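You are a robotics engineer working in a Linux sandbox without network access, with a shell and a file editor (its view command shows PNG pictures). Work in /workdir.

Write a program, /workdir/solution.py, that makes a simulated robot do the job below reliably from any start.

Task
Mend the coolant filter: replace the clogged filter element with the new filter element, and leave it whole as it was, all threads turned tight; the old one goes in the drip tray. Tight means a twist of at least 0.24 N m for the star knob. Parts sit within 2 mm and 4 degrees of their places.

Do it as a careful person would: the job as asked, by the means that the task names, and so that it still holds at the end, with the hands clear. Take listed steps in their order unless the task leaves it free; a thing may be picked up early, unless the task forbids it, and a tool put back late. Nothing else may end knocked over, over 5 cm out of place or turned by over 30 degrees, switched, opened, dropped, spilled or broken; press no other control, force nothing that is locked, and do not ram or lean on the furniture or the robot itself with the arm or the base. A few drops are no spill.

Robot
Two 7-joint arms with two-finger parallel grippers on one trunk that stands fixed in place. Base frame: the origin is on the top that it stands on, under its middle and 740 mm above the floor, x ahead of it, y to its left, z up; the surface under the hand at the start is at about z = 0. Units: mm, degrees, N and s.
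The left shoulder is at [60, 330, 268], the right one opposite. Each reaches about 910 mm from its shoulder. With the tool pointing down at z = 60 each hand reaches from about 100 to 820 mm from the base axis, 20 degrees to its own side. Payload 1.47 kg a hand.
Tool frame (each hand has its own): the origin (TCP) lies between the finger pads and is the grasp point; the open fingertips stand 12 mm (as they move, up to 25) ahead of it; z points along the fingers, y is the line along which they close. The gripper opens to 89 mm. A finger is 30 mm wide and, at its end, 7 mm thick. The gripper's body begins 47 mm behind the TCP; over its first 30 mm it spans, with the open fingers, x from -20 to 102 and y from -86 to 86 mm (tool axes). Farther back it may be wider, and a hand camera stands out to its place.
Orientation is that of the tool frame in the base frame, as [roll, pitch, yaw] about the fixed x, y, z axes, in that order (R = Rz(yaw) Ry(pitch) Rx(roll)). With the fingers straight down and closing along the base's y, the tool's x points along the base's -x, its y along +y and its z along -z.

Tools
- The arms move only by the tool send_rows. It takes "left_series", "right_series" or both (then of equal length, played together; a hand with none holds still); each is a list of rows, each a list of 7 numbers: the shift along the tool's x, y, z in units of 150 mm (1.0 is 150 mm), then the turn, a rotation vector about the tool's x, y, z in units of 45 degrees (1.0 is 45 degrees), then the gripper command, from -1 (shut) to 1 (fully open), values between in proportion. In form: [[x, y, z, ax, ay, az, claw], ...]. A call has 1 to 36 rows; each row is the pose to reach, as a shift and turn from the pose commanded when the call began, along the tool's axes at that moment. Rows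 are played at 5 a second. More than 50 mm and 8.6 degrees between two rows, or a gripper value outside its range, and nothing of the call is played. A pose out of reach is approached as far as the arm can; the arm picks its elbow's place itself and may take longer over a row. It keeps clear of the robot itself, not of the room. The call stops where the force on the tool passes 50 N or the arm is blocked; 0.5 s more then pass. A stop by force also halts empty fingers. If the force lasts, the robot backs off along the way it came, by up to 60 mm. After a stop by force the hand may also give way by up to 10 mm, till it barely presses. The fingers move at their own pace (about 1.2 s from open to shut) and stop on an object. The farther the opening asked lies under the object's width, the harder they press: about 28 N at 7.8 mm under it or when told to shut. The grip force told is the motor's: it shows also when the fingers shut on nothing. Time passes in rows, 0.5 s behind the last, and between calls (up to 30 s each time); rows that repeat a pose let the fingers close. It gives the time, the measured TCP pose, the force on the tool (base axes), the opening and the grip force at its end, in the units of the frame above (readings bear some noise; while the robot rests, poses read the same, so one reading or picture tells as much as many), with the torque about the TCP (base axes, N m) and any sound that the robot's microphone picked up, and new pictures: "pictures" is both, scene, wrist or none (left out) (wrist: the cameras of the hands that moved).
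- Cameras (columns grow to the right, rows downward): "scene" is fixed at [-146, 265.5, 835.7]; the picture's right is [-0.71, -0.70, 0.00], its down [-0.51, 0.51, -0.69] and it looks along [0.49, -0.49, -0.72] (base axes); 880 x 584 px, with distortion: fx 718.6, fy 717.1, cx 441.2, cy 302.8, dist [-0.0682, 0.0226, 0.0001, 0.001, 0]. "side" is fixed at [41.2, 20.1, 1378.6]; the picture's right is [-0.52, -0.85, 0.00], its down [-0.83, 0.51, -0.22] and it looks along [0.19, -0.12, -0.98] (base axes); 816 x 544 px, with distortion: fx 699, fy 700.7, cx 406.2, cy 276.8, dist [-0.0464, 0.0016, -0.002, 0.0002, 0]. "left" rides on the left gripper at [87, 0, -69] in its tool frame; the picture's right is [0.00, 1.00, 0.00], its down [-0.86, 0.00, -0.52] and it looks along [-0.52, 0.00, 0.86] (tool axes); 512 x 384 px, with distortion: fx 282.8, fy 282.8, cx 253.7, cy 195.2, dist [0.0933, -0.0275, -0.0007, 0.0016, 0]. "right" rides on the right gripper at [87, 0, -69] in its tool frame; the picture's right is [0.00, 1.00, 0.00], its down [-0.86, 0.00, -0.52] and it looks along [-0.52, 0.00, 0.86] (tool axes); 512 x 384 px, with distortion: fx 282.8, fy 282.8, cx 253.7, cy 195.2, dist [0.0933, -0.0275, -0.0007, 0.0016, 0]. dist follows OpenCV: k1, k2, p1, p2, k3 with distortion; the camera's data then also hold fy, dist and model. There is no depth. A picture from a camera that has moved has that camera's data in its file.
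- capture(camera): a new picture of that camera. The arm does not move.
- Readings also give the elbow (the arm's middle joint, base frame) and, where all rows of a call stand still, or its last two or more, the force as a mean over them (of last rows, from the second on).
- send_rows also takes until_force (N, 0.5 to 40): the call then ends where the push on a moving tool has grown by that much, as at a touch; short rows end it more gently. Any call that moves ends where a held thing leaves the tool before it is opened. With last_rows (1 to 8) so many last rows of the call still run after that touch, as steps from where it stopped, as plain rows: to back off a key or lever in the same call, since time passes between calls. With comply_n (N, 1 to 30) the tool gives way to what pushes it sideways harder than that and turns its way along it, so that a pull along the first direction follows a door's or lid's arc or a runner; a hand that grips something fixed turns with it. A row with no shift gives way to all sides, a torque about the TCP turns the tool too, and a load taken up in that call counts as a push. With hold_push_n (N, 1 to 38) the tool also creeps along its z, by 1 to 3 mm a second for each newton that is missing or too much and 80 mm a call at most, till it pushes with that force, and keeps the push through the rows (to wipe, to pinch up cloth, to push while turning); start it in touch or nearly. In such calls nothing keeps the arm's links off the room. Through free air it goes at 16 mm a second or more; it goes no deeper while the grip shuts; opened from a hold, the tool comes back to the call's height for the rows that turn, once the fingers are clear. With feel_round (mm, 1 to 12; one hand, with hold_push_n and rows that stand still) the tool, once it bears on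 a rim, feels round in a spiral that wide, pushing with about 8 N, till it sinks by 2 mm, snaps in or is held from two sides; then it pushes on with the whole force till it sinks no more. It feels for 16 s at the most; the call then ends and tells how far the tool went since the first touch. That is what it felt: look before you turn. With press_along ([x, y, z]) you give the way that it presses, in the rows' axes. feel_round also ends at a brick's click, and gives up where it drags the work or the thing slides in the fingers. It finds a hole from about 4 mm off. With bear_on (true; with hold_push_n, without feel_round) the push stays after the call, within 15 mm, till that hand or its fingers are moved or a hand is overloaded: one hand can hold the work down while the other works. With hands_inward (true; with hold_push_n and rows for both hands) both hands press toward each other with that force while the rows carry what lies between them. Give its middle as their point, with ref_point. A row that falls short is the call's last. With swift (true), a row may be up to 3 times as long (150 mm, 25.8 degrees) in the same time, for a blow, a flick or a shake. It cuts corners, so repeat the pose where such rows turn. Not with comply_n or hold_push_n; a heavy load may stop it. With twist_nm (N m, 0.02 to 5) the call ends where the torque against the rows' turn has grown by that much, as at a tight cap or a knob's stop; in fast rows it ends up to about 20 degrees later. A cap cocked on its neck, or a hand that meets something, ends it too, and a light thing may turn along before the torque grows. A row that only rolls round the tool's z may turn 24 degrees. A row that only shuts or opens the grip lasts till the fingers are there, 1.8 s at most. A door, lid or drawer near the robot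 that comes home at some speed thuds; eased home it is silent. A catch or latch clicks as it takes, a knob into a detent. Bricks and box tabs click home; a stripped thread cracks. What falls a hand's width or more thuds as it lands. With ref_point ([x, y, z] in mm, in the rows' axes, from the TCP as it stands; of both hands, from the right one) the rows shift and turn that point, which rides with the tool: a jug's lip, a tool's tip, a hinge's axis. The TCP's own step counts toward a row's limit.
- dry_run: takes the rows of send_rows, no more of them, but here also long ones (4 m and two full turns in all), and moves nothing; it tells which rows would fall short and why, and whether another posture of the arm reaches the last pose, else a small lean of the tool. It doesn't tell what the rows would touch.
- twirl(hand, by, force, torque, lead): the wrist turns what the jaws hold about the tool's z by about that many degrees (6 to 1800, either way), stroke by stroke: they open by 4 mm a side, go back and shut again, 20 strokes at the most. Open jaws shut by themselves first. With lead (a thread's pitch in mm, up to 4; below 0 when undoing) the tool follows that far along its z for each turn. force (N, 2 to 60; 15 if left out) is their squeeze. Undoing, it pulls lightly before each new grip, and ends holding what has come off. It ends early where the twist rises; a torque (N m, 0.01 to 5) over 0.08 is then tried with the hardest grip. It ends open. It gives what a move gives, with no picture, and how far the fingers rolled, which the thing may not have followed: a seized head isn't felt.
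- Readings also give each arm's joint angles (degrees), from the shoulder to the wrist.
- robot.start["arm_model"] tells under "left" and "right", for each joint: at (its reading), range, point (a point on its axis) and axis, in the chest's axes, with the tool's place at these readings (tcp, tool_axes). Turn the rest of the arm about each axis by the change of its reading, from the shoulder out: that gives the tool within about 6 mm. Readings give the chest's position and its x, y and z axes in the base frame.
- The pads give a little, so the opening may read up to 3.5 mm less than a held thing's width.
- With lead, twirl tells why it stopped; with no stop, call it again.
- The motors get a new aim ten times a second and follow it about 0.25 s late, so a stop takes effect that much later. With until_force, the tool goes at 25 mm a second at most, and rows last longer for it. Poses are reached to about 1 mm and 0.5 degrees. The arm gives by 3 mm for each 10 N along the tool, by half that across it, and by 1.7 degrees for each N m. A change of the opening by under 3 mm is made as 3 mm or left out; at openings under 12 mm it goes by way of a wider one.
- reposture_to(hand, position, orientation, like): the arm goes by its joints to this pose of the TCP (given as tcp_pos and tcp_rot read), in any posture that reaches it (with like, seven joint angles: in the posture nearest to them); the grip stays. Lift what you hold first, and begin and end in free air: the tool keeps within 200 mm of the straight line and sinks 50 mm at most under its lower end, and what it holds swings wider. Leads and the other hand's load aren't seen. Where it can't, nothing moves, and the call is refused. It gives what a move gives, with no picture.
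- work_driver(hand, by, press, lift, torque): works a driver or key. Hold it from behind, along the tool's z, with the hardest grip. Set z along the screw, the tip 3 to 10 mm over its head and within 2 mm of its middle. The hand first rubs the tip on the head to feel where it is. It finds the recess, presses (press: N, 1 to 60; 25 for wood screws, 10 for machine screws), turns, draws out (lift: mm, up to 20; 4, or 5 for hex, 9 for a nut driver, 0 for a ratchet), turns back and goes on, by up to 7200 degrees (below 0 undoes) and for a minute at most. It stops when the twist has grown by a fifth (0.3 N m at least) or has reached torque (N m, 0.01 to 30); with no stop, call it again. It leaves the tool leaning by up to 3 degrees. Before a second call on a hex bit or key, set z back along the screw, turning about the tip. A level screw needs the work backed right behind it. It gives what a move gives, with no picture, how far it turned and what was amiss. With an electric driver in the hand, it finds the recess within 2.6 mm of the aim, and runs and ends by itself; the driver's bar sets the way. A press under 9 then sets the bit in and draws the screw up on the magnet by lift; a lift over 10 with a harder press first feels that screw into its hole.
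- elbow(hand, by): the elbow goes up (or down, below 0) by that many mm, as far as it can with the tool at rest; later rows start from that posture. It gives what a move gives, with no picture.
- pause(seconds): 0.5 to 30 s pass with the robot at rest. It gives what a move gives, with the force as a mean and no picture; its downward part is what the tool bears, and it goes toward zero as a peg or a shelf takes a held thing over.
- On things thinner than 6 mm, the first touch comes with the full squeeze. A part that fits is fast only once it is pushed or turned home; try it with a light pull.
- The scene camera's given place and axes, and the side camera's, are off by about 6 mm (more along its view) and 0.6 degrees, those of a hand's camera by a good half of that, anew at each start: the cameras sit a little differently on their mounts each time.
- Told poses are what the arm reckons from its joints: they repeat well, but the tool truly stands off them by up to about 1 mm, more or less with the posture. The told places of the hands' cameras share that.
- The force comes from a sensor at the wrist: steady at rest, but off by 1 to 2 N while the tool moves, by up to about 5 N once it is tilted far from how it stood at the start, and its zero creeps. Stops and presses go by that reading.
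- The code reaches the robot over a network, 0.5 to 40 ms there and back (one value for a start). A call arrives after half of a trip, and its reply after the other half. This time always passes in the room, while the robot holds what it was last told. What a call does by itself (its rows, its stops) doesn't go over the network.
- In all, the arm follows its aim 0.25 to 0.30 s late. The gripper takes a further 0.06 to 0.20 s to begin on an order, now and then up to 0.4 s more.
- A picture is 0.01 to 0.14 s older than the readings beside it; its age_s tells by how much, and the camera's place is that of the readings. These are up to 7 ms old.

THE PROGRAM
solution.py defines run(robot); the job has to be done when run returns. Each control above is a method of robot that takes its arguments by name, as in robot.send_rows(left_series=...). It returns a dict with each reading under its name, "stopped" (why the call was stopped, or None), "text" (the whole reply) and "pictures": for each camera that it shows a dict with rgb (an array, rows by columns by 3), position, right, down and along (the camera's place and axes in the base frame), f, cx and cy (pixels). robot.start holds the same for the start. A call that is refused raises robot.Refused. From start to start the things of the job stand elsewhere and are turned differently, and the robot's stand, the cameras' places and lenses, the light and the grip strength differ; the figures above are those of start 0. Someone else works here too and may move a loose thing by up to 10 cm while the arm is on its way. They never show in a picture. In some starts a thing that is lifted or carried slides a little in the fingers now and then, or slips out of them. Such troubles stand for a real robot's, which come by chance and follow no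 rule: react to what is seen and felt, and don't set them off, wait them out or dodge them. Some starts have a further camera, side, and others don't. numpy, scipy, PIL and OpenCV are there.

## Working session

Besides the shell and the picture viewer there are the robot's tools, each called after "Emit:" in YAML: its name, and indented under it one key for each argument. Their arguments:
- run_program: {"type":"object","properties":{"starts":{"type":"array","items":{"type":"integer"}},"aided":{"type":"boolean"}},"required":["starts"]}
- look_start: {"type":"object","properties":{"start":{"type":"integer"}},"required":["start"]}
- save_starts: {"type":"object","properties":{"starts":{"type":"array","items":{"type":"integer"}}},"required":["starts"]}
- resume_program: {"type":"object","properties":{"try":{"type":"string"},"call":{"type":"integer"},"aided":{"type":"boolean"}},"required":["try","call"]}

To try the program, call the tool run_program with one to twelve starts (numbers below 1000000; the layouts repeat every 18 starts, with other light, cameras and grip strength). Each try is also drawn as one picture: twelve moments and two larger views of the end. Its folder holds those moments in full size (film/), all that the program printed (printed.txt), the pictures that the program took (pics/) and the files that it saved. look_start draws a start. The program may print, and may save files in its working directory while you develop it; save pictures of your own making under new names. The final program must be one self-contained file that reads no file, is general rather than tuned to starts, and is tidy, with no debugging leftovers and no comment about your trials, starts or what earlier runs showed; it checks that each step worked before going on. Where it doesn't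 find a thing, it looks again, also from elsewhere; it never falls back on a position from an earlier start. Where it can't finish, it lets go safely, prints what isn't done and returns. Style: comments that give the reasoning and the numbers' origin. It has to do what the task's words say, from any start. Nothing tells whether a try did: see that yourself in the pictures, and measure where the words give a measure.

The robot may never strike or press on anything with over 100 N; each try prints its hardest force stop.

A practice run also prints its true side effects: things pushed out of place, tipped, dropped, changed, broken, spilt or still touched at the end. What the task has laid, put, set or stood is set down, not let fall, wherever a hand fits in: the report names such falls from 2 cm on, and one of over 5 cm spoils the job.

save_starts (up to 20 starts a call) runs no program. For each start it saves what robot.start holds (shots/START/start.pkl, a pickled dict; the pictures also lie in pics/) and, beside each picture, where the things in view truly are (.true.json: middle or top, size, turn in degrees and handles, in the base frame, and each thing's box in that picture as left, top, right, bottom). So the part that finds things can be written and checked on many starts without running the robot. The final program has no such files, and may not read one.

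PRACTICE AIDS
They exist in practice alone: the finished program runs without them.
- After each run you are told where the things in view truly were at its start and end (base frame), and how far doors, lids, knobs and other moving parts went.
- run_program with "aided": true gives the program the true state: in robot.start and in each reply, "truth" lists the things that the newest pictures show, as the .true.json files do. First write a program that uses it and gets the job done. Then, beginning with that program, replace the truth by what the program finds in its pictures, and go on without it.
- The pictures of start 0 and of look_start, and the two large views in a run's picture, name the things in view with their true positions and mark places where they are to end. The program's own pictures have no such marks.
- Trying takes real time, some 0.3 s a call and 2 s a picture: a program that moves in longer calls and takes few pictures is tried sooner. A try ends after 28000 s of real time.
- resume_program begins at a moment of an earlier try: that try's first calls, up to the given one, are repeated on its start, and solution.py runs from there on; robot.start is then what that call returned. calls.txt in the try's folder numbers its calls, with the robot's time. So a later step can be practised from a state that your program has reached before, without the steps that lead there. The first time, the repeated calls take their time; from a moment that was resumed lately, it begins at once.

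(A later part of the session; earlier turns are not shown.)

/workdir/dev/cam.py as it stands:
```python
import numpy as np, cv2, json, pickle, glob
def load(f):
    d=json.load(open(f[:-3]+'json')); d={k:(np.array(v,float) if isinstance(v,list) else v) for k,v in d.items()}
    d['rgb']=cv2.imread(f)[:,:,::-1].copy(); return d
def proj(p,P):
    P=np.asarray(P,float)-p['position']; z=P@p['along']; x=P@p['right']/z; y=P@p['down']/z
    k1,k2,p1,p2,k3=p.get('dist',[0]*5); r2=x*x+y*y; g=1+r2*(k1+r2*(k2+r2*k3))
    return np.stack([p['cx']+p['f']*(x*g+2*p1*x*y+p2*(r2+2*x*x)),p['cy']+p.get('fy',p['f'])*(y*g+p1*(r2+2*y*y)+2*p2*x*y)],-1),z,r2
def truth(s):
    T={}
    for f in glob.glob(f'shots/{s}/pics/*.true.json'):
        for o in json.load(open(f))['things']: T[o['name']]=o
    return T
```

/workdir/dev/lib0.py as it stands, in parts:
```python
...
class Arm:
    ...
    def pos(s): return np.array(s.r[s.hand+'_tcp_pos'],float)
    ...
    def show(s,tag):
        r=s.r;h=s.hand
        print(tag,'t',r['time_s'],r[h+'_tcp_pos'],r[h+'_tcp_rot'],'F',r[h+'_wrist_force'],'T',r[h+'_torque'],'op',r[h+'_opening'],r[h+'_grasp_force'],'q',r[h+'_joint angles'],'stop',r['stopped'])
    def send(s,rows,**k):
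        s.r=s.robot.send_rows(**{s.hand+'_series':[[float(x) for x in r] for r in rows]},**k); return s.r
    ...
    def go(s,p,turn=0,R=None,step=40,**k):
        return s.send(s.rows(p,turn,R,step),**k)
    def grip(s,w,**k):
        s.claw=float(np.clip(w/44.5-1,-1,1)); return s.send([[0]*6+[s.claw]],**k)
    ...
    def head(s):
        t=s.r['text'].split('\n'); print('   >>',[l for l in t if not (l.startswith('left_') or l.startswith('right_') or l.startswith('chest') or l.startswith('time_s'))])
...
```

```bash
cd /workdir; ls runs; for r in runs/*; do echo $r $(ls $r/pics | wc -l); done; cat solution.py; cat montage.py; python3 -c "
import sys; sys.path.insert(0,'dev')
from cam import truth
import json
for k,v in truth(0).items(): print(k,{a:b for a,b in v.items() if a not in('box','name')})
"
```

```text
002_start0
003_start0
004_start0
005_start0
006_start14
006_start17
006_start4
runs/002_start0 36
runs/003_start0 28
runs/004_start0 52
runs/005_start0 52
runs/006_start14 12
runs/006_start17 12
runs/006_start4 12
import numpy as np, cv2, json, pickle
from scipy.spatial.transform import Rotation as Rot

def down(yaw):
    return Rot.from_euler('xyz',[180,0,yaw],degrees=True)

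class Arm:
    def __init__(s,robot,hand):
        s.robot,s.hand=robot,hand; s.r=robot.start; s.claw=1.0 if s.r[hand+'_opening']>85 else s.r[hand+'_opening']/44.5-1
    @property
    def pos(s): return np.array(s.r[s.hand+'_tcp_pos'],float)
    @property
    def rot(s): return Rot.from_euler('xyz',s.r[s.hand+'_tcp_rot'],degrees=True)
    @property
    def yaw(s): return s.r[s.hand+'_tcp_rot'][2]
    def show(s,tag):
        r=s.r;h=s.hand
        print(tag,'t',r['time_s'],r[h+'_tcp_pos'],r[h+'_tcp_rot'],'F',r[h+'_wrist_force'],'T',r[h+'_torque'],'op',r[h+'_opening'],r[h+'_grasp_force'],'q',r[h+'_joint angles'],'stop',r['stopped'])
    def send(s,rows,**k):
        s.r=s.robot.send_rows(**{s.hand+'_series':[[float(x) for x in r] for r in rows]},**k); return s.r
    def rows(s,p,turn=0,R=None,step=40,n=None):
        R0=s.rot
        d=R0.inv().apply(np.array(p,float)-s.pos)
        if R is None: R=down(s.yaw+turn)
        if abs(turn)>1:
            rv=(R0.inv()*Rot.from_euler('z',-turn,degrees=True)*R).as_rotvec(degrees=True)
            n=n or int(max(1,np.ceil(np.linalg.norm(d)/step),np.ceil(abs(turn)/8)))
            return [list(d*i/n/150)+list((Rot.from_rotvec(rv*i/n,degrees=True)*Rot.from_euler('z',-turn*i/n,degrees=True)).as_rotvec(degrees=True)/45)+[s.claw] for i in range(1,n+1)]
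        rv=(R0.inv()*R).as_rotvec(degrees=True)
        n=n or int(max(1,np.ceil(np.linalg.norm(d)/step),np.ceil(np.linalg.norm(rv)/8)))
        return [list(d*i/n/150)+list(rv*i/n/45)+[s.claw] for i in range(1,n+1)]
    def go(s,p,turn=0,R=None,step=40,**k):
        return s.send(s.rows(p,turn,R,step),**k)
    def grip(s,w,**k):
        s.claw=float(np.clip(w/44.5-1,-1,1)); return s.send([[0]*6+[s.claw]],**k)
    def pic(s,name=None):
        r=s.robot.capture(camera=s.hand); return r
    def head(s):
        t=s.r['text'].split('\n'); print('   >>',[l for l in t if not (l.startswith('left_') or l.startswith('right_') or l.startswith('chest') or l.startswith('time_s'))])
    def truth(s,cam=None,only=None):
        r=s.robot.capture(camera=cam or s.hand)
        for t in r.get('truth',[]):
            if t['name'] not in('tray','leaflet','drip tray') and (only is None or only in t['name']): print('      ',t)

class Kin:
    def __init__(s,start,hand):
        m=start['arm_model'][hand]; C=np.array(start['chest axes'],float).T; o=np.array(start['chest position'],float)
        s.at=np.array(m['at']); s.pt=np.array(m['point'])@C.T+o; s.ax=np.array(m['axis'])@C.T; s.ax/=np.linalg.norm(s.ax,axis=1)[:,None]
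        s.tcp=C@np.array(m['tcp'])+o; s.R=Rot.from_matrix(C@np.array(m['tool_axes']).T); s.range=np.array(m['range'])
    def fk(s,q):
        R=Rot.identity(); t=np.zeros(3); pts=[];axs=[]
        for i in range(7):
            pts.append(R.apply(s.pt[i])+t); axs.append(R.apply(s.ax[i]))
            Ri=Rot.from_rotvec(s.ax[i]*(q[i]-s.at[i]),degrees=True)
            t=t+R.apply(s.pt[i]-Ri.apply(s.pt[i])); R=R*Ri
        return R.apply(s.tcp)+t,R*s.R,np.array(pts),np.array(axs)
    def ik(s,p,yaw,j3=0):
        az=np.degrees(np.arctan2(p[1]-s.pt[0][1],p[0]-s.pt[0][0])); sg=np.sign(s.ax[0][2])
        q=np.array([sg*az-j3,0,j3,120,0,60,(sg*(az-yaw)+180)%360-180],float); free=[0,1,3,4,5,6]
        for it in range(40):
            P,R,pts,axs=s.fk(q); e=np.r_[p-P,200*(down(yaw)*R.inv()).as_rotvec()]
            if np.abs(e).max()<0.05: break
            J=np.c_[np.cross(axs,P-pts),200*axs][free].T
            q[free]+=np.clip(np.degrees(np.linalg.solve(J.T@J+np.eye(6),J.T@e)),-15,15)
        return q,np.abs(e).max()

def run(robot):
    np.set_printoptions(precision=1,suppress=True)
    a=Arm(robot,'right'); l=Arm(robot,'left'); kr=Kin(robot.start,'right'); kl=Kin(robot.start,'left')
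    T={t['name']:t for t in robot.start['truth']}
    c=np.array(T['filter housing']['centre'])
    d=c[:2]-[60,330]; az0=np.degrees(np.arctan2(*(l.pos[:2]-[60,330])[::-1]))
    az=60 if np.linalg.norm(d)<480 else az0
    l.go([l.pos[0],l.pos[1],450])
    p=np.array([60+260*np.cos(np.radians(az0)),330+260*np.sin(np.radians(az0)),450]); l.go(p); l.show('left')
    if az!=az0:
        p=np.array([60+260*np.cos(np.radians(az)),330+260*np.sin(np.radians(az)),450]); y=l.yaw+az-az0
        q=np.array(l.r['left_joint angles']); q[0]-=az-az0
        l.r=robot.reposture_to(hand='left',position=list(p),orientation=[180,0,y],like=list(q)); l.show('left'); l.head()
    a.r=l.r
    az=np.degrees(np.arctan2(c[1]+330,c[0]-60))
    a.go([a.pos[0],a.pos[1],400])
    for z in (400,230):
        p=np.array([c[0],c[1],z]); y=az-70; q,e=kr.ik(p,y); print(q)
        try:
            a.r=robot.reposture_to(hand='right',position=list(p),orientation=[180,0,y],like=list(q)); a.show('rep'); a.head()
        except robot.Refused as ex: print('refused',ex)
    a.grip(55)
    a.go([c[0],c[1],170],pictures='both'); a.show('dn'); a.head()
    for dy in (-90,-60,-30,60,90,120,150,180,210):
        rows=[[0,0,0,0,0,-dy*i/10/45,a.claw] for i in range(1,11)]
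        print(dy,robot.dry_run(right_series=rows)['text'])
    for i in range(6):
        a.send([[0]*6+[a.claw]]); a.show('still')
    for i in range(8):
        a.send([[0.3/150,0,0,0,0,0,a.claw]]); a.show('x')
    for i in range(8):
        a.send([[0,0,-3/150,0,0,0,a.claw]]); a.show('z')
import cv2,numpy as np,sys
def montage(ims,cols,w,labels=None):
    out=[]
    h=int(w*ims[0].shape[0]/ims[0].shape[1])
    for i,im in enumerate(ims):
        t=cv2.resize(im,(w,h),interpolation=cv2.INTER_AREA if im.shape[1]>w else cv2.INTER_CUBIC)
        if labels: cv2.putText(t,str(labels[i]),(5,20),0,0.6,(0,0,255),2)
        out.append(t)
    while len(out)%cols: out.append(np.zeros_like(out[0]))
    return np.vstack([np.hstack(out[i:i+cols]) for i in range(0,len(out),cols)])
if __name__=='__main__':
    out,cols,w=sys.argv[1],int(sys.argv[2]),int(sys.argv[3])
    fs=sys.argv[4:]
    cv2.imwrite(out,montage([cv2.imread(f) for f in fs],cols,w,[f.split('/')[-1][:-4] if 'shots' not in f else f.split('/')[1] for f in fs]))
new filter element {'centre': [221.0, -162.0, 28.0], 'size': [42.0, 42.0, 56.0], 'yaw': 152.0, 'tilt': 0, 'foot_top_z': [0.0, 56.0]}
filter housing {'centre': [180.0, -10.0, 71.0], 'size': [58.0, 58.0, 82.0], 'yaw': -90.0, 'tilt': 0, 'foot_top_z': [30.0, 112.0]}
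sealing collar {'centre': [180.0, -10.0, 116.0], 'size': [22.0, 22.0, 9.0], 'yaw': -90.0, 'tilt': 0, 'foot_top_z': [112.0, 121.0]}
star knob {'centre': [180.0, -10.0, 132.0], 'size': [35.0, 40.0, 22.0], 'yaw': -90.0, 'tilt': 0, 'foot_top_z': [121.0, 143.0]}
tray {'top': [481.0, -351.0, 4.0], 'size': [134.0, 104.0], 'yaw': -94.0}
leaflet {'centre': [499.0, -16.0, 133.0], 'size': [420.0, 193.0, 265.0], 'yaw': -80.0, 'tilt': 0, 'foot_top_z': [0.0, 265.0]}
drip tray {'centre': [481.0, -351.0, 15.0], 'size': [140.0, 110.0, 30.0], 'yaw': -94.0, 'tilt': 0, 'foot_top_z': [0.0, 30.0]}
```

View /workdir/start0/pics/000_scene.png

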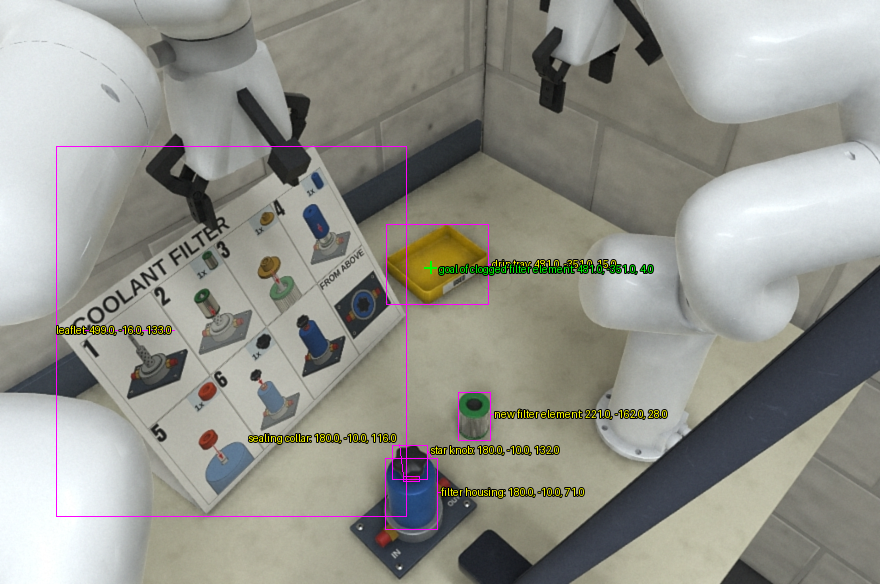

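```bash
cd /workdir; python3 -c "
import sys,pickle; sys.path.insert(0,'dev')
from cam import truth
import numpy as np
np.set_printoptions(precision=0,suppress=True,linewidth=200)
for s in range(18):
    T=truth(s); d=pickle.load(open(f'shots/{s}/start.pkl','rb'))
    g=lambda n,k='centre': np.array(T[n][k][:2]) if n in T else None
    print(s,'F',g('filter housing'),'N',g('new filter element'),'T',g('tray','top'),round(T['tray']['yaw']),'L',g('leaflet'),round(T['leaflet']['yaw']),'R',np.array(d['right_tcp_pos']),round(d['right_tcp_rot'][2]),'L',np.array(d['left_tcp_pos']),round(d['left_tcp_rot'][2]),list(d['pictures']))
d=pickle.load(open('shots/0/start.pkl','rb'))
print(d['arm_model'])
"
```

```text
0 F [180. -10.] N [ 221. -162.] T [ 481. -351.] -94 L [499. -16.] -80 R [ 296. -410.  395.] -180 L [391.  -1. 405.] 180 ['scene', 'right', 'left', 'side']
1 F [230. 140.] N [152. 147.] T [ 457. -250.] -90 L [475. 221.] -81 R [ 371. -124.  321.] -180 L [350. 176. 427.] 180 ['scene', 'right', 'left', 'side']
2 F [230. 140.] N [366. 119.] T [ 446. -247.] -102 L [549. 216.] -91 R [ 366. -140.  327.] -180 L [353. 168. 332.] -180 ['scene', 'right', 'left', 'side']
3 F [230. 140.] N [327. 100.] T [ 612. -201.] -74 L [559. 139.] -103 R [ 372. -123.  368.] 180 L [353. 169. 337.] 180 ['scene', 'right', 'left', 'side']
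4 F [180. 190.] N [337. 109.] T [ 444. -237.] -93 L [516. 246.] -86 R [381. -91. 320.] 180 L [380. 265. 345.] 180 ['scene', 'right', 'left', 'side']
5 F [230. 140.] N [229.   2.] T [ 449. -217.] -121 L [493. 123.] -90 R [ 374. -117.  404.] -180 L [394. 242. 342.] -180 ['scene', 'right', 'left', 'side']
6 F [180. -60.] N [ 148. -184.] T [ 379. -391.] -125 L [499. -43.] -82 R [ 317. -443.  398.] 180 L [384. -78. 327.] 180 ['scene', 'right', 'left', 'side']
7 F [230. 140.] N [222. -70.] T [ 469. -108.] -104 L [445. 278.] -106 R [ 377. -106.  404.] 180 L [357. 162. 340.] -180 ['scene', 'right', 'left', 'side']
8 F [ 347. -233.] N [ 290. -309.] T [ 524. -274.] -67 L [576.   0.] -48 R [ 297. -444.  398.] 180 L [388. -52. 298.] 180 ['scene', 'right', 'left', 'side']
9 F [180. -10.] N [ 100. -136.] T [ 459. -401.] -66 L [522.  75.] -87 R [ 381. -470.  320.] -180 L [462.  -5. 357.] 180 ['scene', 'right', 'left', 'side']
10 F [ 347. -233.] N [ 523. -256.] T [ 770. -332.] -39 L [611.  -6.] -49 R [ 428. -509.  325.] -180 L [390. -33. 328.] -180 ['scene', 'right', 'left', 'side']
11 F [ 180. -110.] N [ 220. -236.] T [ 377. -464.] -88 L [535. -81.] -97 R [ 400. -473.  349.] 180 L [316. -54. 371.] 180 ['scene', 'right', 'left', 'side']
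12 F [230.  40.] N [ 236. -122.] T [ 549. -333.] -119 L [483.  60.] -85 R [ 347. -306.  368.] 180 L [391.  16. 427.] 180 ['scene', 'right', 'left', 'side']
13 F [130. 140.] N [222.  52.] T [ 170. -114.] 116 L [502.  93.] -88 R [392. -11. 415.] 180 L [399. 355. 331.] -180 ['scene', 'right', 'left', 'side']
14 F [ 80. 190.] N [132. -69.] T [ 270. -286.] -69 L [314. 316.] -87 R [ 326. -330.  357.] 180 L [358. 159. 383.] 180 ['scene', 'right', 'left', 'side']
15 F [180. -10.] N [ 200. -134.] T [ 472. -241.] -136 L [491. 124.] -86 R [ 341. -314.  393.] 180 L [391.  19. 410.] 180 ['scene', 'right', 'left', 'side']
16 F [180.  40.] N [210. -85.] T [ 396. -367.] -67 L [482.  87.] -86 R [ 371. -425.  396.] 180 L [462.  19. 367.] 180 ['scene', 'right', 'left', 'side']
17 F [ 276. -233.] N [ 230. -129.] T [ 735. -401.] -47 L [412. -35.] -41 R [ 409. -494.  319.] -180 L [316. -56. 399.] -180 ['scene', 'right', 'left', 'side']
{'left': {'at': [37.9, 0.18, 7.09, 87.6, -0.02, 92.26, -135.06], 'range': [[-175.0, 175.0], [-116.0, 118.0], [-175.0, 175.0], [-3.0, 181.0], [-175.0, 175.0], [-95.0, 178.0], [-175.0, 175.0]], 'point': [[60.0, 330.0, 0.0], [60.0, 330.0, 0.0], [60.7, 329.4, 293.0], [97.8, 292.3, 292.9], [337.8, 52.5, 383.6], [337.8, 52.5, 383.6], [391.5, -1.2, 286.6]], 'axis': [[0.0, 0.0, -1.0], [0.6143, 0.7891, 0.0], [-0.0024, 0.0019, -1.0], [0.707, 0.7073, -0.0004], [-0.7067, 0.7064, -0.0388], [0.707, 0.7073, 0.0], [0.0004, -0.0004, 1.0]], 'slides': [False, False, False, False, False, False, False], 'tcp': [391.4, -1.1, 136.8], 'tool_axes': [[-1.0, 0.0009, 0.0004], [0.0009, 1.0, 0.0004], [-0.0004, 0.0004, -1.0]]}, 'right': {'at': [-52.33, -45.59, 18.09, 124.03, 13.02, 99.9, 142.63], 'range': [[-175.0, 175.0], [-116.0, 118.0], [-175.0, 175.0], [-3.0, 181.0], [-175.0, 175.0], [-95.0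, 178.0], [-175.0, 175.0]], 'point': [[60.0, -330.0, 0.0], [60.0, -330.0, 0.0], [-67.9, -164.3, 205.1], [-33.7, -182.0, 240.7], [235.4, -364.2, 373.8], [235.4, -364.2, 373.8], [295.9, -410.1, 276.7]], 'axis': [[0.0, 0.0, 1.0], [0.7916, 0.6111, 0.0], [-0.4365, 0.5655, 0.6997], [0.6196, 0.7529, -0.2219], [0.7849, -0.5955, 0.1713], [0.6044, 0.7967, 0.0001], [-0.0005, 0.0005, -1.0]], 'slides': [False, False, False, False, False, False, False], 'tcp': [295.8, -410.0, 126.9], 'tool_axes': [[-1.0, -0.0032, 0.0005], [-0.0032, 1.0, 0.0005], [-0.0005, 0.0005, -1.0]]}}
```

```bash
cd /workdir; cat runs/003_start0/calls.txt | tail -25; tail -12 runs/005_start0/calls.txt; tail -8 runs/005_start0/printed.txt | cut -c1-260
cat > dev/x1.py <<'EOF'

def run(robot):
    np.set_printoptions(precision=1,suppress=True)
    a=Arm(robot,'right'); a.claw=-1; a.show('start')
    c=np.array([180.,-10])
    a.go([*c,190],pictures='wrist'); a.show('up')
    a.go([c[0]+0.3,c[1],166]); a.show('hover')
    a.go([c[0]+0.3,c[1],150],step=1.5,until_force=3); a.show('touch'); a.head(); a.truth(only='knob')
    for i in range(4):
        a.r=robot.twirl(hand='right',by=900,force=20,lead=1.25,torque=0.35); a.show('tw'); a.head(); a.truth(only='knob')
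        if a.r['stopped']: break
    a.claw=a.r['right_opening']/44.5-1
    a.grip(0); a.show('grip')
    for i in range(3):
        a.send([[0,0,0,0,0,2*k/45,-1] for k in range(1,11)],twist_nm=0.3); a.show('twist'); a.head()
        a.r=robot.pause(seconds=0.5); a.show('pause')
    a.grip(55); a.go([*c,200],pictures='wrist')
EOF
cat dev/lib0.py dev/x1.py > solution.py
```

```text
1 4.4 s send_rows
2 6.7 s send_rows
3 8.3 s send_rows
4 9.2 s send_rows
5 10.0 s send_rows
6 11.4 s send_rows
7 11.4 s capture
8 36.4 s twirl
9 36.5 s capture
10 70.3 s twirl
11 70.3 s capture
12 104.2 s twirl
13 104.2 s capture
14 138.8 s twirl
15 138.8 s capture
16 174.1 s twirl
17 174.1 s capture
18 192.4 s twirl
19 192.4 s capture
20 194.6 s send_rows
21 194.6 s capture
113 318.6 s send_rows
114 321.0 s send_rows
115 322.2 s send_rows
116 324.4 s send_rows
117 326.7 s send_rows
118 326.8 s capture
119 328.9 s send_rows
120 332.1 s send_rows
121 332.9 s send_rows
122 332.9 s capture
123 336.8 s send_rows
124 336.8 s capture
       {'name': 'clogged filter element', 'centre': [481.0, -353.0, 32.0], 'size': [42.0, 42.0, 56.0], 'yaw': -150.0, 'tilt': 0, 'foot_top_z': [4.0, 60.0]}
rodtop t 316.1 [179.5, -10.3, 152.6] [179.9, 0.1, 70.4] F [0.1, -0.3, 0.6] T [-0.02, 0.04, -0.01] op 0.0 20.0 q [-4.3, -52.0, 66.7, 145.2, 49.9, 70.9, -40.9] stop stopped in row 14 (right hand): the force on the tool changed by as much as was asked; the comman
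new t 326.7 [221.1, -161.3, 64.2] [-179.8, 0.1, 0.1] F [0.0, 0.4, 0.3] T [-0.05, 0.01, -0.02] op 41.9 26.6 q [16.7, -35.6, 39.7, 173.7, 35.1, 40.6, 22.5] stop None
       {'name': 'new filter element', 'centre': [221.0, -161.0, 28.0], 'size': [42.0, 42.0, 56.0], 'yaw': 152.0, 'tilt': 0, 'foot_top_z': [0.0, 56.0]}
       {'name': 'new filter element', 'centre': [180.0, -11.0, 168.0], 'size': [42.0, 42.0, 56.0], 'yaw': -138.0, 'tilt': 0, 'foot_top_z': [140.0, 196.0]}
on t 336.8 [179.8, -9.6, 146.1] [-179.9, -0.2, 70.6] F [-0.5, 0.2, -0.7] T [-0.06, 0.06, -0.01] op 41.9 26.9 q [31.5, -22.8, 37.6, 149.4, 18.1, 50.2, -15.5] stop stopped in row 17 (right hand): the force on the tool changed by as much as was asked; the command
   >> ["right joints allow a turn about the tool's z of: [220.0, -170.0]", "stopped in row 17 (right hand): the force on the tool changed by as much as was asked; the commanded pose now lies on the row's line, as far along as the tool got"]
       {'name': 'new filter element', 'centre': [180.0, -10.0, 110.0], 'size': [42.0, 42.0, 56.0], 'yaw': -138.0, 'tilt': 0, 'foot_top_z': [82.0, 138.0]}
```

Emit:
resume_program:
  try: "003_start0"
  call: 20
  aided: true

```text
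start 0: the program ran to its end; ended at 353 s after 19 calls; force stops 0; side effects: none; picture: runs/007_start0/film.png
truly, at the start (base frame, mm): new filter element middle [221.0, -162.0, 28.0], turned 152.0 degrees; filter housing middle [180.0, -10.0, 71.0], turned -90.0 degrees; sealing collar middle [180.0, -10.0, 116.0], turned -90.0 degrees; star knob middle [180.0, -10.0, 132.0], turned -90.0 degrees; tray top [481.0, -351.0, 4.0], turned -94.0 degrees; leaflet middle [499.0, -16.0, 133.0], turned -80.0 degrees; drip tray middle [481.0, -351.0, 15.0], turned -94.0 degrees
truly, at the end (base frame, mm): new filter element middle [221.0, -162.0, 28.0], turned 152.0 degrees; filter housing middle [180.0, -10.0, 71.0], turned -90.0 degrees; sealing collar middle [180.0, -10.0, 116.0], turned -90.0 degrees; star knob middle [180.0, -10.0, 132.0], turned -65.0 degrees; tray top [481.0, -351.0, 4.0], turned -94.0 degrees; leaflet middle [499.0, -16.0, 133.0], turned -80.0 degrees
, -9.9, 154.2] [179.9, 0.7, 28.0] F [0.3, 0.4, -0.5] T [-0.07, 0.05, -0.01] op 51.1 0.0 q [35.5, -22.2, 33.2, 148.2, 15.6, 52.3, 28.9] stop the twist at the wrist rose to the torque asked for
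   >> ['fingers rolled: 182.0', 'strokes: 4', 'stopped: the twist at the wrist rose to the torque asked for']
       {'name': 'star knob', 'centre': [180.0, -10.0, 132.0], 'size': [35.0, 40.0, 22.0], 'yaw': -63.0, 'tilt': 0, 'foot_top_z': [121.0, 143.0]}
grip t 344.7 [179.2, -9.9, 154.2] [179.9, 0.7, 28.0] F [1.3, -0.4, -0.2] T [0.18, 0.47, -0.07] op 34.7 28.1 q [35.5, -22.2, 33.2, 148.2, 15.6, 52.3, 29.0] stop None
twist t 345.6 [179.2, -9.8, 154.2] [179.9, 0.7, 27.0] F [0.2, -0.6, -0.3] T [0.16, 0.11, -0.49] op 34.7 27.7 q [35.4, -22.2, 33.4, 148.2, 15.7, 52.3, 29.8] stop stopped in row 3 (right hand): the torque grew by the amount asked; the commanded pose is now the measured one
   >> ["right joints allow a turn about the tool's z of: [180.0, -220.0]", 'stopped in row 3 (right hand): the torque grew by the amount asked; the commanded pose is now the measured one']
pause t 346.7 [179.3, -9.9, 154.1] [180.0, 0.7, 27.5] F [-0.4, 0.1, -0.5] T [-0.19, -0.33, -0.27] op 34.7 28.2 q [35.5, -22.2, 33.2, 148.2, 15.7, 52.3, 29.3] stop None
twist t 347.7 [179.3, -9.9, 154.1] [-180.0, 0.7, 25.5] F [-0.2, -1.2, 0.7] T [0.09, 0.22, -0.49] op 34.4 27.6 q [35.1, -22.3, 33.6, 148.2, 15.9, 52.3, 31.2] stop stopped in row 3 (right hand): the torque grew by the amount asked; the commanded pose is now the measured one
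   >> ["right joints allow a turn about the tool's z of: [180.0, -220.0]", 'stopped in row 3 (right hand): the torque grew by the amount asked; the commanded pose is now the measured one']
pause t 348.8 [179.2, -9.9, 154.1] [-180.0, 0.7, 26.0] F [0.4, -0.2, -0.3] T [0.03, -0.03, -0.47] op 34.4 27.9 q [35.2, -22.3, 33.5, 148.3, 15.9, 52.3, 30.7] stop None
twist t 349.7 [179.3, -9.9, 154.0] [-180.0, 0.7, 25.3] F [-1.7, -0.5, 1.2] T [-0.11, -0.33, -0.1] op 34.4 28.0 q [35.1, -22.3, 33.6, 148.3, 16.0, 52.3, 31.3] stop stopped in row 3 (right hand): the torque grew by the amount asked; the commanded pose is now the measured one
   >> ["right joints allow a turn about the tool's z of: [180.0, -220.0]", 'stopped in row 3 (right hand): the torque grew by the amount asked; the commanded pose is now the measured one']
pause t 350.7 [179.2, -9.9, 154.0] [-180.0, 0.7, 25.6] F [0.4, 0.0, -0.3] T [0.02, 0.02, -0.45] op 34.4 28.3 q [35.2, -22.3, 33.5, 148.3, 15.9, 52.3, 31.0] stop None
```

```bash
cd /workdir; cut -c1-250 runs/007_start0/printed.txt | head -20; tail -22 runs/007_start0/calls.txt
```

```text
start t 194.6 [180.0, -10.3, 200.1] [179.9, 0.1, -129.6] F [0.1, 0.1, -0.8] T [-0.01, 0.03, -0.01] op 34.4 27.9 q [65.7, -23.5, 3.5, 144.6, 1.7, 58.7, -162.3] stop None
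up t 195.3 [180.0, -10.0, 190.0] [179.9, 0.1, -129.7] F [-0.2, -0.2, -0.5] T [0.03, -0.03, -0.01] op 34.4 27.9 q [65.7, -22.6, 3.5, 145.6, 1.7, 56.8, -162.3] stop None
hover t 196.1 [180.4, -10.2, 165.7] [-179.7, -0.4, -129.7] F [0.0, 0.0, -0.3] T [0.01, 0.0, -0.01] op 34.4 27.7 q [65.6, -20.0, 3.8, 147.6, 1.4, 52.8, -162.0] stop None
touch t 197.8 [179.3, -9.8, 160.1] [-179.7, -0.3, -129.6] F [-0.9, -0.1, 0.1] T [0.05, -0.04, 0.0] op 34.4 28.1 q [65.7, -19.4, 3.9, 148.2, 1.4, 51.6, -161.9] stop stopped in row 6 (right hand): the force on the tool changed by as much as was asked; 
   >> ["right joints allow a turn about the tool's z of: [360.0, -20.0]", "stopped in row 6 (right hand): the force on the tool changed by as much as was asked; the commanded pose now lies on the row's line, as far along as the tool got"]
       {'name': 'star knob', 'centre': [180.0, -10.0, 139.0], 'size': [35.0, 40.0, 22.0], 'yaw': 140.0, 'tilt': 0, 'foot_top_z': [128.0, 150.0]}
tw t 252.1 [179.4, -9.6, 156.9] [179.9, 0.2, 50.2] F [-0.2, 0.0, -0.2] T [0.0, -0.03, -0.01] op 51.1 0.0 q [39.8, -21.8, 29.2, 148.3, 13.2, 51.9, 8.7] stop None
   >> ['fingers rolled: 900.0', 'strokes: 6']
       {'name': 'star knob', 'centre': [180.0, -10.0, 136.0], 'size': [35.0, 40.0, 22.0], 'yaw': -40.0, 'tilt': 0, 'foot_top_z': [125.0, 147.0]}
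tw t 308.5 [179.1, -9.7, 154.9] [180.0, -0.6, -130.5] F [0.0, -0.1, -0.2] T [0.01, -0.01, -0.02] op 51.1 0.0 q [5.1, -38.6, 60.7, 146.1, 38.1, 61.9, 169.3] stop None
   >> ['fingers rolled: 900.0', 'strokes: 6']
       {'name': 'star knob', 'centre': [180.0, -10.0, 133.0], 'size': [35.0, 40.0, 22.0], 'yaw': 139.0, 'tilt': 0, 'foot_top_z': [122.0, 144.0]}
tw t 343.3 [179.2, -9.9, 154.2] [179.9, 0.7, 28.0] F [0.3, 0.4, -0.5] T [-0.07, 0.05, -0.01] op 51.1 0.0 q [35.5, -22.2, 33.2, 148.2, 15.6, 52.3, 28.9] stop the twist at the wrist rose to the torque asked for
   >> ['fingers rolled: 182.0', 'strokes: 4', 'stopped: the twist at the wrist rose to the torque asked for']
       {'name': 'star knob', 'centre': [180.0, -10.0, 132.0], 'size': [35.0, 40.0, 22.0], 'yaw': -63.0, 'tilt': 0, 'foot_top_z': [121.0, 143.0]}
grip t 344.7 [179.2, -9.9, 154.2] [179.9, 0.7, 28.0] F [1.3, -0.4, -0.2] T [0.18, 0.47, -0.07] op 34.7 28.1 q [35.5, -22.2, 33.2, 148.2, 15.6, 52.3, 29.0] stop None
twist t 345.6 [179.2, -9.8, 154.2] [179.9, 0.7, 27.0] F [0.2, -0.6, -0.3] T [0.16, 0.11, -0.49] op 34.7 27.7 q [35.4, -22.2, 33.4, 148.2, 15.7, 52.3, 29.8] stop stopped in row 3 (right hand): the torque grew by the amount asked; the commanded pose is
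   >> ["right joints allow a turn about the tool's z of: [180.0, -220.0]", 'stopped in row 3 (right hand): the torque grew by the amount asked; the commanded pose is now the measured one']
pause t 346.7 [179.3, -9.9, 154.1] [180.0, 0.7, 27.5] F [-0.4, 0.1, -0.5] T [-0.19, -0.33, -0.27] op 34.7 28.2 q [35.5, -22.2, 33.2, 148.2, 15.7, 52.3, 29.3] stop None
twist t 347.7 [179.3, -9.9, 154.1] [-180.0, 0.7, 25.5] F [-0.2, -1.2, 0.7] T [0.09, 0.22, -0.49] op 34.4 27.6 q [35.1, -22.3, 33.6, 148.2, 15.9, 52.3, 31.2] stop stopped in row 3 (right hand): the torque grew by the amount asked; the commanded pose i
18 192.4 s twirl
19 192.4 s capture
20 194.6 s send_rows
21 195.3 s send_rows
22 196.1 s send_rows
23 197.8 s send_rows
24 197.8 s capture
25 252.1 s twirl
26 252.1 s capture
27 308.5 s twirl
28 308.5 s capture
29 343.3 s twirl
30 343.4 s capture
31 344.7 s send_rows
32 345.6 s send_rows
33 346.7 s pause
34 347.7 s send_rows
35 348.8 s pause
36 349.7 s send_rows
37 350.7 s pause
38 351.9 s send_rows
39 352.8 s send_rows
```

```bash
cd /workdir; cat > dev/x1.py <<'EOF'

def run(robot):
    np.set_printoptions(precision=1,suppress=True)
    a=Arm(robot,'right'); a.grip(0); a.show('grip')
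    def ky():
        r=robot.capture(camera='right'); return [t['yaw'] for t in r['truth'] if 'knob' in t['name']]
    for sg,n in ((-1,12),(1,26)):
      for i in range(n):
        a.send([[0,0,0,0,0,sg*1/45,-1]]*3); r=a.r
        print(sg,r['right_tcp_rot'][2],r['right_torque'],ky() if i%3==2 else '',r.get('sound',''))
        if abs(r['right_torque'][2])>0.6: break
    print(list(r))
EOF
cat dev/lib0.py dev/x1.py > solution.py
```

```text
(no output)
```

Emit:
resume_program:
  try: "007_start0"
  call: 29
  aided: true

```text
start 0: the program ran to its end; ended at 387 s after 49 calls; force stops 0; side effects: cf knob is still touched; picture: runs/008_start0/film.png
truly, at the start (base frame, mm): new filter element middle [221.0, -162.0, 28.0], turned 152.0 degrees; filter housing middle [180.0, -10.0, 71.0], turned -90.0 degrees; sealing collar middle [180.0, -10.0, 116.0], turned -90.0 degrees; star knob middle [180.0, -10.0, 132.0], turned -90.0 degrees; tray top [481.0, -351.0, 4.0], turned -94.0 degrees; leaflet middle [499.0, -16.0, 133.0], turned -80.0 degrees; drip tray middle [481.0, -351.0, 15.0], turned -94.0 degrees
truly, at the end (base frame, mm): new filter element middle [221.0, -162.0, 28.0], turned 152.0 degrees; filter housing middle [180.0, -10.0, 71.0], turned -90.0 degrees; sealing collar middle [180.0, -10.0, 116.0], turned -90.0 degrees; star knob middle [180.0, -10.0, 132.0], turned -71.0 degrees; tray top [481.0, -351.0, 4.0], turned -94.0 degrees; leaflet middle [499.0, -16.0, 133.0], turned -80.0 degrees
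grip t 344.7 [179.0, -9.9, 154.0] [179.9, 0.7, 28.0] F [-0.6, 0.1, 0.0] T [-0.24, -0.37, -0.11] op 34.7 27.9 q [35.5, -22.2, 33.2, 148.2, 15.6, 52.3, 28.9] stop None
-1 28.7 [-0.14, -0.36, -0.39]  
-1 29.8 [0.21, 0.49, -0.06]  
-1 30.7 [-0.24, -0.39, -0.23] [-60.0] 
-1 31.7 [0.21, 0.44, -0.22]  
-1 32.8 [0.09, 0.32, 0.04]  
-1 33.9 [0.18, 0.2, -0.35] [-57.0] 
-1 35.0 [0.21, 0.48, -0.25]  
-1 36.0 [0.17, 0.22, -0.29]  
-1 37.0 [-0.16, -0.21, 0.23] [-54.0] 
-1 38.1 [0.2, 0.3, 0.22]  
-1 39.0 [0.26, 0.47, -0.16]  
-1 40.0 [0.21, 0.49, -0.04] [-50.0] 
1 39.1 [0.16, 0.28, -0.22]  
1 38.2 [0.14, 0.17, -0.22]  
1 37.2 [0.09, 0.34, -0.19] [-53.0] 
1 36.3 [0.07, -0.16, -0.18]  
1 35.4 [-0.01, -0.36, -0.04]  
1 34.3 [0.43, 0.18, -0.1] [-56.0] 
1 33.5 [-0.25, -0.28, 0.19]  
1 32.7 [-0.61, -0.18, 0.35]  
1 31.4 [0.04, 0.34, 0.2] [-58.0] 
1 30.7 [0.19, -0.24, 0.05]  
1 29.5 [-0.43, 0.19, 0.39]  
1 28.7 [-0.38, -0.23, 0.3] [-61.0] 
1 27.5 [-0.31, -0.22, 0.29]  
1 26.8 [0.27, -0.17, 0.15]  
1 25.8 [0.56, -0.01, 0.15] [-63.0] 
1 24.9 [0.45, -0.16, 0.18]  
1 24.0 [0.5, 0.03, 0.28]  
1 23.0 [-0.63, 0.16, 0.56] [-66.0] 
1 22.0 [-0.26, 0.28, 0.5]  
1 21.1 [-0.71, 0.13, 0.55]  
1 20.2 [0.2, -0.16, 0.44] [-68.0] 
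1 19.0 [0.66, -0.17, 0.34]  
1 18.1 [0.08, 0.14, 0.55]  
1 17.2 [-0.76, 0.24, 0.66] [-71.0] 
['stopped', 'text', 'time_s', 'left_tcp_pos', 'left_tcp_rot', 'left_wrist_force', 'left_mean force', 'left_torque', 'left_opening', 'left_grasp_force', 'left_joint angles', 'left_elbow', 'right_tcp_pos', 'right_tcp_rot', 'right_wrist_force', 'right_mean force', 'right_torque', 'right_opening', 'right_grasp_force', 'right_joint angles', 'right_elbow', "right joints allow a turn about the tool's z of", 'chest position', 'chest axes', 'truth', 'pictures']
```

```bash
cd /workdir; cat > dev/x1.py <<'EOF'

def run(robot):
    np.set_printoptions(precision=2,suppress=True,linewidth=200)
    a=Arm(robot,'right'); a.grip(33); a.show('grip')
    def ky():
        r=robot.capture(camera='right'); return [t['yaw'] for t in r['truth'] if 'knob' in t['name']]
    def many(n=6):
        T=[]
        for k in range(n):
            a.r=robot.pause(seconds=0.5); T.append(a.r['right_torque'])
        T=np.array(T); return T[:,2],T.mean(0)
    print(*many())
    for sg,n in ((-2,8),(2,26)):
      for i in range(n):
        a.send([[0,0,0,0,0,sg*1/45,a.claw]]*1); r=a.r
        extra=[l for l in r['text'].split('\n') if not l.startswith(('left','right','chest','time'))]
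        print(sg,r['right_tcp_rot'][2],r['right_grasp_force'],*many(),ky() if i%3==2 else '',extra)
EOF
cat dev/lib0.py dev/x1.py > solution.py
```

```text
(no output)
```

Emit:
resume_program:
  try: "007_start0"
  call: 29
  aided: true

```text
start 0: the program ran to its end; ended at 587 s after 255 calls; force stops 0; side effects: cf knob is still touched; picture: runs/009_start0/film.png
truly, at the start (base frame, mm): new filter element middle [221.0, -162.0, 28.0], turned 152.0 degrees; filter housing middle [180.0, -10.0, 71.0], turned -90.0 degrees; sealing collar middle [180.0, -10.0, 116.0], turned -90.0 degrees; star knob middle [180.0, -10.0, 132.0], turned -90.0 degrees; tray top [481.0, -351.0, 4.0], turned -94.0 degrees; leaflet middle [499.0, -16.0, 133.0], turned -80.0 degrees; drip tray middle [481.0, -351.0, 15.0], turned -94.0 degrees
truly, at the end (base frame, mm): new filter element middle [221.0, -162.0, 28.0], turned 152.0 degrees; filter housing middle [180.0, -10.0, 71.0], turned -90.0 degrees; sealing collar middle [180.0, -10.0, 116.0], turned -90.0 degrees; star knob middle [180.0, -10.0, 132.0], turned -78.0 degrees; tray top [481.0, -351.0, 4.0], turned -94.0 degrees; leaflet middle [499.0, -16.0, 133.0], turned -80.0 degrees
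top None
[ 0.16 -0.22  0.13  0.07  0.14 -0.03] [-0.03  0.09  0.04]
-2 29.4 16.9 [-0.21 -0.37  0.    0.06 -0.23  0.1 ] [ 0.02  0.1  -0.11]  []
-2 31.6 17.4 [-0.07 -0.21 -0.3  -0.2   0.14 -0.07] [-0.05  0.05 -0.12]  []
-2 33.6 17.3 [-0.26  0.12  0.    0.1  -0.01 -0.05] [ 0.03 -0.02 -0.02] [-57.0] []
-2 35.6 17.1 [ 0.13 -0.12 -0.13 -0.08 -0.02  0.05] [-0.12  0.12 -0.03]  []
-2 37.6 16.5 [-0.26  0.01 -0.09 -0.1  -0.01 -0.05] [-0.06  0.03 -0.08]  []
-2 39.7 17.1 [-0.14 -0.02  0.03 -0.17 -0.07  0.06] [-0.06  0.06 -0.05] [-51.0] []
-2 42.0 17.0 [-0.08 -0.01 -0.11  0.01 -0.12  0.  ] [-0.05  0.03 -0.05]  []
-2 44.2 16.7 [-0.13  0.05 -0.13  0.04 -0.06 -0.14] [-0.03  0.02 -0.06]  []
2 42.5 16.8 [-0.01 -0.02 -0.02  0.06 -0.01 -0.04] [ 0.11 -0.12 -0.01]  []
2 40.5 16.6 [-0.08  0.01  0.07 -0.13  0.17 -0.15] [ 0.01  0.11 -0.02]  []
2 38.7 16.8 [ 0.18  0.13 -0.13  0.1   0.2  -0.11] [-0.05  0.11  0.06] [-52.0] []
2 36.6 17.0 [0.06 0.16 0.2  0.23 0.25 0.19] [-0.23  0.07  0.18]  []
2 34.8 16.9 [-0.02 -0.04  0.2   0.24 -0.02 -0.07] [0.06 0.09 0.05]  []
2 32.8 16.6 [ 0.17  0.    0.24  0.15 -0.05  0.14] [-0.02  0.05  0.11] [-57.0] []
2 31.0 16.9 [0.2  0.17 0.2  0.23 0.26 0.29] [-0.21  0.17  0.23]  []
2 28.8 17.0 [0.33 0.1  0.07 0.24 0.27 0.14] [-0.08  0.08  0.19]  []
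2 27.2 16.9 [0.22 0.33 0.13 0.11 0.3  0.1 ] [-0.1   0.01  0.2 ] [-62.0] []
2 25.0 17.1 [0.21 0.15 0.32 0.09 0.28 0.18] [0.02 0.05 0.2 ]  []
2 23.1 17.7 [0.32 0.37 0.17 0.3  0.22 0.19] [-0.04  0.07  0.26]  []
2 21.2 17.4 [0.39 0.26 0.34 0.15 0.33 0.17] [0.01 0.06 0.27] [-68.0] []
2 19.4 17.8 [0.31 0.22 0.2  0.23 0.29 0.34] [0.07 0.06 0.27]  []
2 17.0 18.6 [0.28 0.21 0.24 0.24 0.3  0.33] [0.04 0.05 0.27]  []
2 15.3 17.1 [0.25 0.19 0.23 0.26 0.32 0.32] [-0.02  0.04  0.26] [-72.0] []
2 13.4 18.0 [0.35 0.28 0.31 0.32 0.32 0.32] [-0.18  0.09  0.32]  []
2 11.1 17.0 [0.36 0.23 0.18 0.15 0.22 0.27] [0.01 0.05 0.24]  []
2 9.2 18.0 [0.33 0.21 0.22 0.24 0.29 0.32] [-0.1   0.1   0.27] [-74.0] []
2 7.4 18.3 [0.38 0.23 0.26 0.27 0.28 0.28] [-0.1   0.14  0.28]  []
2 5.1 17.3 [0.27 0.24 0.26 0.21 0.14 0.14] [0.04 0.04 0.21]  []
2 3.1 18.0 [0.38 0.27 0.27 0.29 0.3  0.28] [-0.18  0.15  0.3 ] [-76.0] []
2 1.2 18.5 [0.44 0.25 0.27 0.18 0.08 0.19] [-0.08  0.1   0.23]  []
2 -0.8 17.4 [0.4  0.31 0.27 0.29 0.26 0.19] [-0.29  0.13  0.29]  []
2 -2.4 18.0 [0.37 0.26 0.31 0.22 0.12 0.13] [0.04 0.09 0.23] [-77.0] []
2 -5.2 17.0 [0.24 0.1  0.19 0.24 0.14 0.03] [0.07 0.06 0.16]  []
2 -6.6 18.0 [0.34 0.16 0.11 0.17 0.19 0.15] [0.01 0.08 0.19]  []
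```

```bash
cd /workdir; cat > dev/x1.py <<'EOF'

def run(robot):
    np.set_printoptions(precision=2,suppress=True,linewidth=200)
    a=Arm(robot,'right'); a.grip(0)
    def ky():
        r=robot.capture(camera='right'); return [t['yaw'] for t in r['truth'] if 'knob' in t['name']]
    def many(n=8):
        T=[]
        for k in range(n):
            a.r=robot.pause(seconds=0.5); T.append(a.r['right_torque'])
        T=np.array(T); return T[:,2],round(T[:,2].mean(),2)
    print(*many())
    for sg,n in ((3,24),):
      for i in range(n):
        a.send([[0,0,0,0,0,sg*1/45,a.claw]]*1); r=a.r
        extra=[l for l in r['text'].split('\n') if not l.startswith(('left','right','chest','time'))]
        print(r['right_tcp_rot'][2],r['right_opening'],r['right_torque'][2],*many(),ky(),extra)
EOF
cat dev/lib0.py dev/x1.py > solution.py
```

```text
(no output)
```

Emit:
resume_program:
  try: "007_start0"
  call: 29
  aided: true

```text
start 0: the program ran to its end; ended at 567 s after 249 calls; force stops 0; side effects: cf knob is still touched; picture: runs/010_start0/film.png
truly, at the start (base frame, mm): new filter element middle [221.0, -162.0, 28.0], turned 152.0 degrees; filter housing middle [180.0, -10.0, 71.0], turned -90.0 degrees; sealing collar middle [180.0, -10.0, 116.0], turned -90.0 degrees; star knob middle [180.0, -10.0, 132.0], turned -90.0 degrees; tray top [481.0, -351.0, 4.0], turned -94.0 degrees; leaflet middle [499.0, -16.0, 133.0], turned -80.0 degrees; drip tray middle [481.0, -351.0, 15.0], turned -94.0 degrees
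truly, at the end (base frame, mm): new filter element middle [221.0, -162.0, 28.0], turned 152.0 degrees; filter housing middle [180.0, -10.0, 71.0], turned -90.0 degrees; sealing collar middle [180.0, -10.0, 116.0], turned -91.0 degrees; star knob middle [180.0, -10.0, 132.0], turned -93.0 degrees; tray top [481.0, -351.0, 4.0], turned -94.0 degrees; leaflet middle [499.0, -16.0, 133.0], turned -80.0 degrees
[-0.25  0.16  0.2   0.14 -0.25 -0.37 -0.04  0.26] -0.02
26.2 34.4 0.57 [ 0.01 -0.1  -0.06 -0.16 -0.14 -0.02 -0.05  0.27] -0.03 [-65.0] []
23.3 34.4 0.29 [0.5  0.15 0.05 0.25 0.04 0.08 0.36 0.11] 0.19 [-67.0] []
20.4 34.7 0.71 [0.22 0.39 0.2  0.46 0.04 0.41 0.11 0.42] 0.28 [-70.0] []
17.4 34.7 0.63 [0.44 0.18 0.47 0.24 0.23 0.42 0.16 0.19] 0.29 [-73.0] []
14.5 34.7 0.79 [0.34 0.28 0.48 0.43 0.19 0.23 0.45 0.27] 0.33 [-75.0] []
11.5 35.3 0.63 [0.55 0.42 0.25 0.49 0.25 0.38 0.43 0.2 ] 0.37 [-78.0] []
8.2 35.3 0.72 [0.4  0.37 0.52 0.26 0.53 0.23 0.53 0.22] 0.38 [-81.0] []
5.9 35.3 0.78 [0.52 0.44 0.52 0.29 0.28 0.29 0.56 0.41] 0.41 [-84.0] []
3.2 35.3 0.94 [0.57 0.48 0.37 0.4  0.42 0.4  0.43 0.26] 0.42 [-86.0] []
0.1 35.6 0.85 [0.47 0.56 0.48 0.31 0.41 0.5  0.32 0.37] 0.43 [-88.0] []
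-3.0 36.3 0.9 [0.65 0.53 0.34 0.46 0.33 0.44 0.32 0.45] 0.44 [-89.0] []
-6.0 36.9 0.87 [0.63 0.36 0.45 0.28 0.48 0.25 0.48 0.23] 0.4 [-90.0] []
-9.1 37.2 0.81 [0.4  0.51 0.49 0.42 0.23 0.35 0.4  0.21] 0.38 [-91.0] []
-12.3 37.5 0.76 [0.39 0.48 0.22 0.38 0.32 0.25 0.44 0.21] 0.34 [-92.0] []
-15.3 38.4 0.71 [0.49 0.22 0.41 0.25 0.25 0.4  0.16 0.28] 0.31 [-92.0] []
-18.4 38.8 0.74 [0.36 0.4  0.13 0.38 0.16 0.21 0.36 0.15] 0.27 [-92.0] []
-21.8 39.1 0.57 [0.29 0.36 0.08 0.27 0.17 0.11 0.3  0.08] 0.21 [-93.0] []
-24.7 39.7 0.64 [0.34 0.2  0.3  0.02 0.06 0.26 0.09 0.03] 0.16 [-93.0] []
-27.7 39.7 0.56 [ 0.22  0.27  0.26  0.04 -0.06  0.09  0.2   0.04] 0.13 [-93.0] []
-30.9 40.0 0.55 [ 0.41  0.24 -0.02 -0.08  0.01  0.12  0.11  0.01] 0.1 [-93.0] []
-34.1 40.0 0.48 [ 0.18  0.1   0.14 -0.14 -0.1   0.08 -0.03 -0.19] 0.01 [-93.0] []
-36.9 39.7 0.42 [ 0.21 -0.11  0.02  0.02 -0.17 -0.15  0.   -0.03] -0.03 [-93.0] []
-40.1 39.7 0.39 [ 0.16  0.04 -0.22 -0.25 -0.05 -0.13 -0.29 -0.12] -0.11 [-93.0] []
-43.2 39.1 0.28 [ 0.12  0.03 -0.22 -0.27 -0.09 -0.13 -0.34 -0.19] -0.14 [-93.0] []
```

```bash
cd /workdir; cat > dev/x1.py <<'EOF'

def run(robot):
    np.set_printoptions(precision=2,suppress=True,linewidth=200)
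    a=Arm(robot,'right'); a.claw=-1; a.show('s')
    c=np.array([180,-10.2])
    def tr():
        r=robot.capture(camera='right'); print('    ',[(t['centre'],t['tilt']) for t in r['truth'] if 'new' in t['name']])
    def head(): print('   >>',[l for l in a.r['text'].split('\n') if not l.startswith(('left','right_','right j','chest','time'))])
    for off in ((0,0.7),(2,0),(-2,2),(0,-3),(0,0)):
        a.go([*(c+off),152]); a.go([*(c+off),150])
        a.go([*(c+off),135],step=1.5,until_force=3); a.show('touch %s'%(off,)); tr()
        if a.pos[2]>143:
            a.send([[0]*6+[-1]]*2,hold_push_n=6,feel_round=4); a.show('felt'); head(); tr()
        a.go([a.pos[0],a.pos[1],152],step=10)
EOF
cat dev/lib0.py dev/x1.py > solution.py
```

```text
(no output)
```

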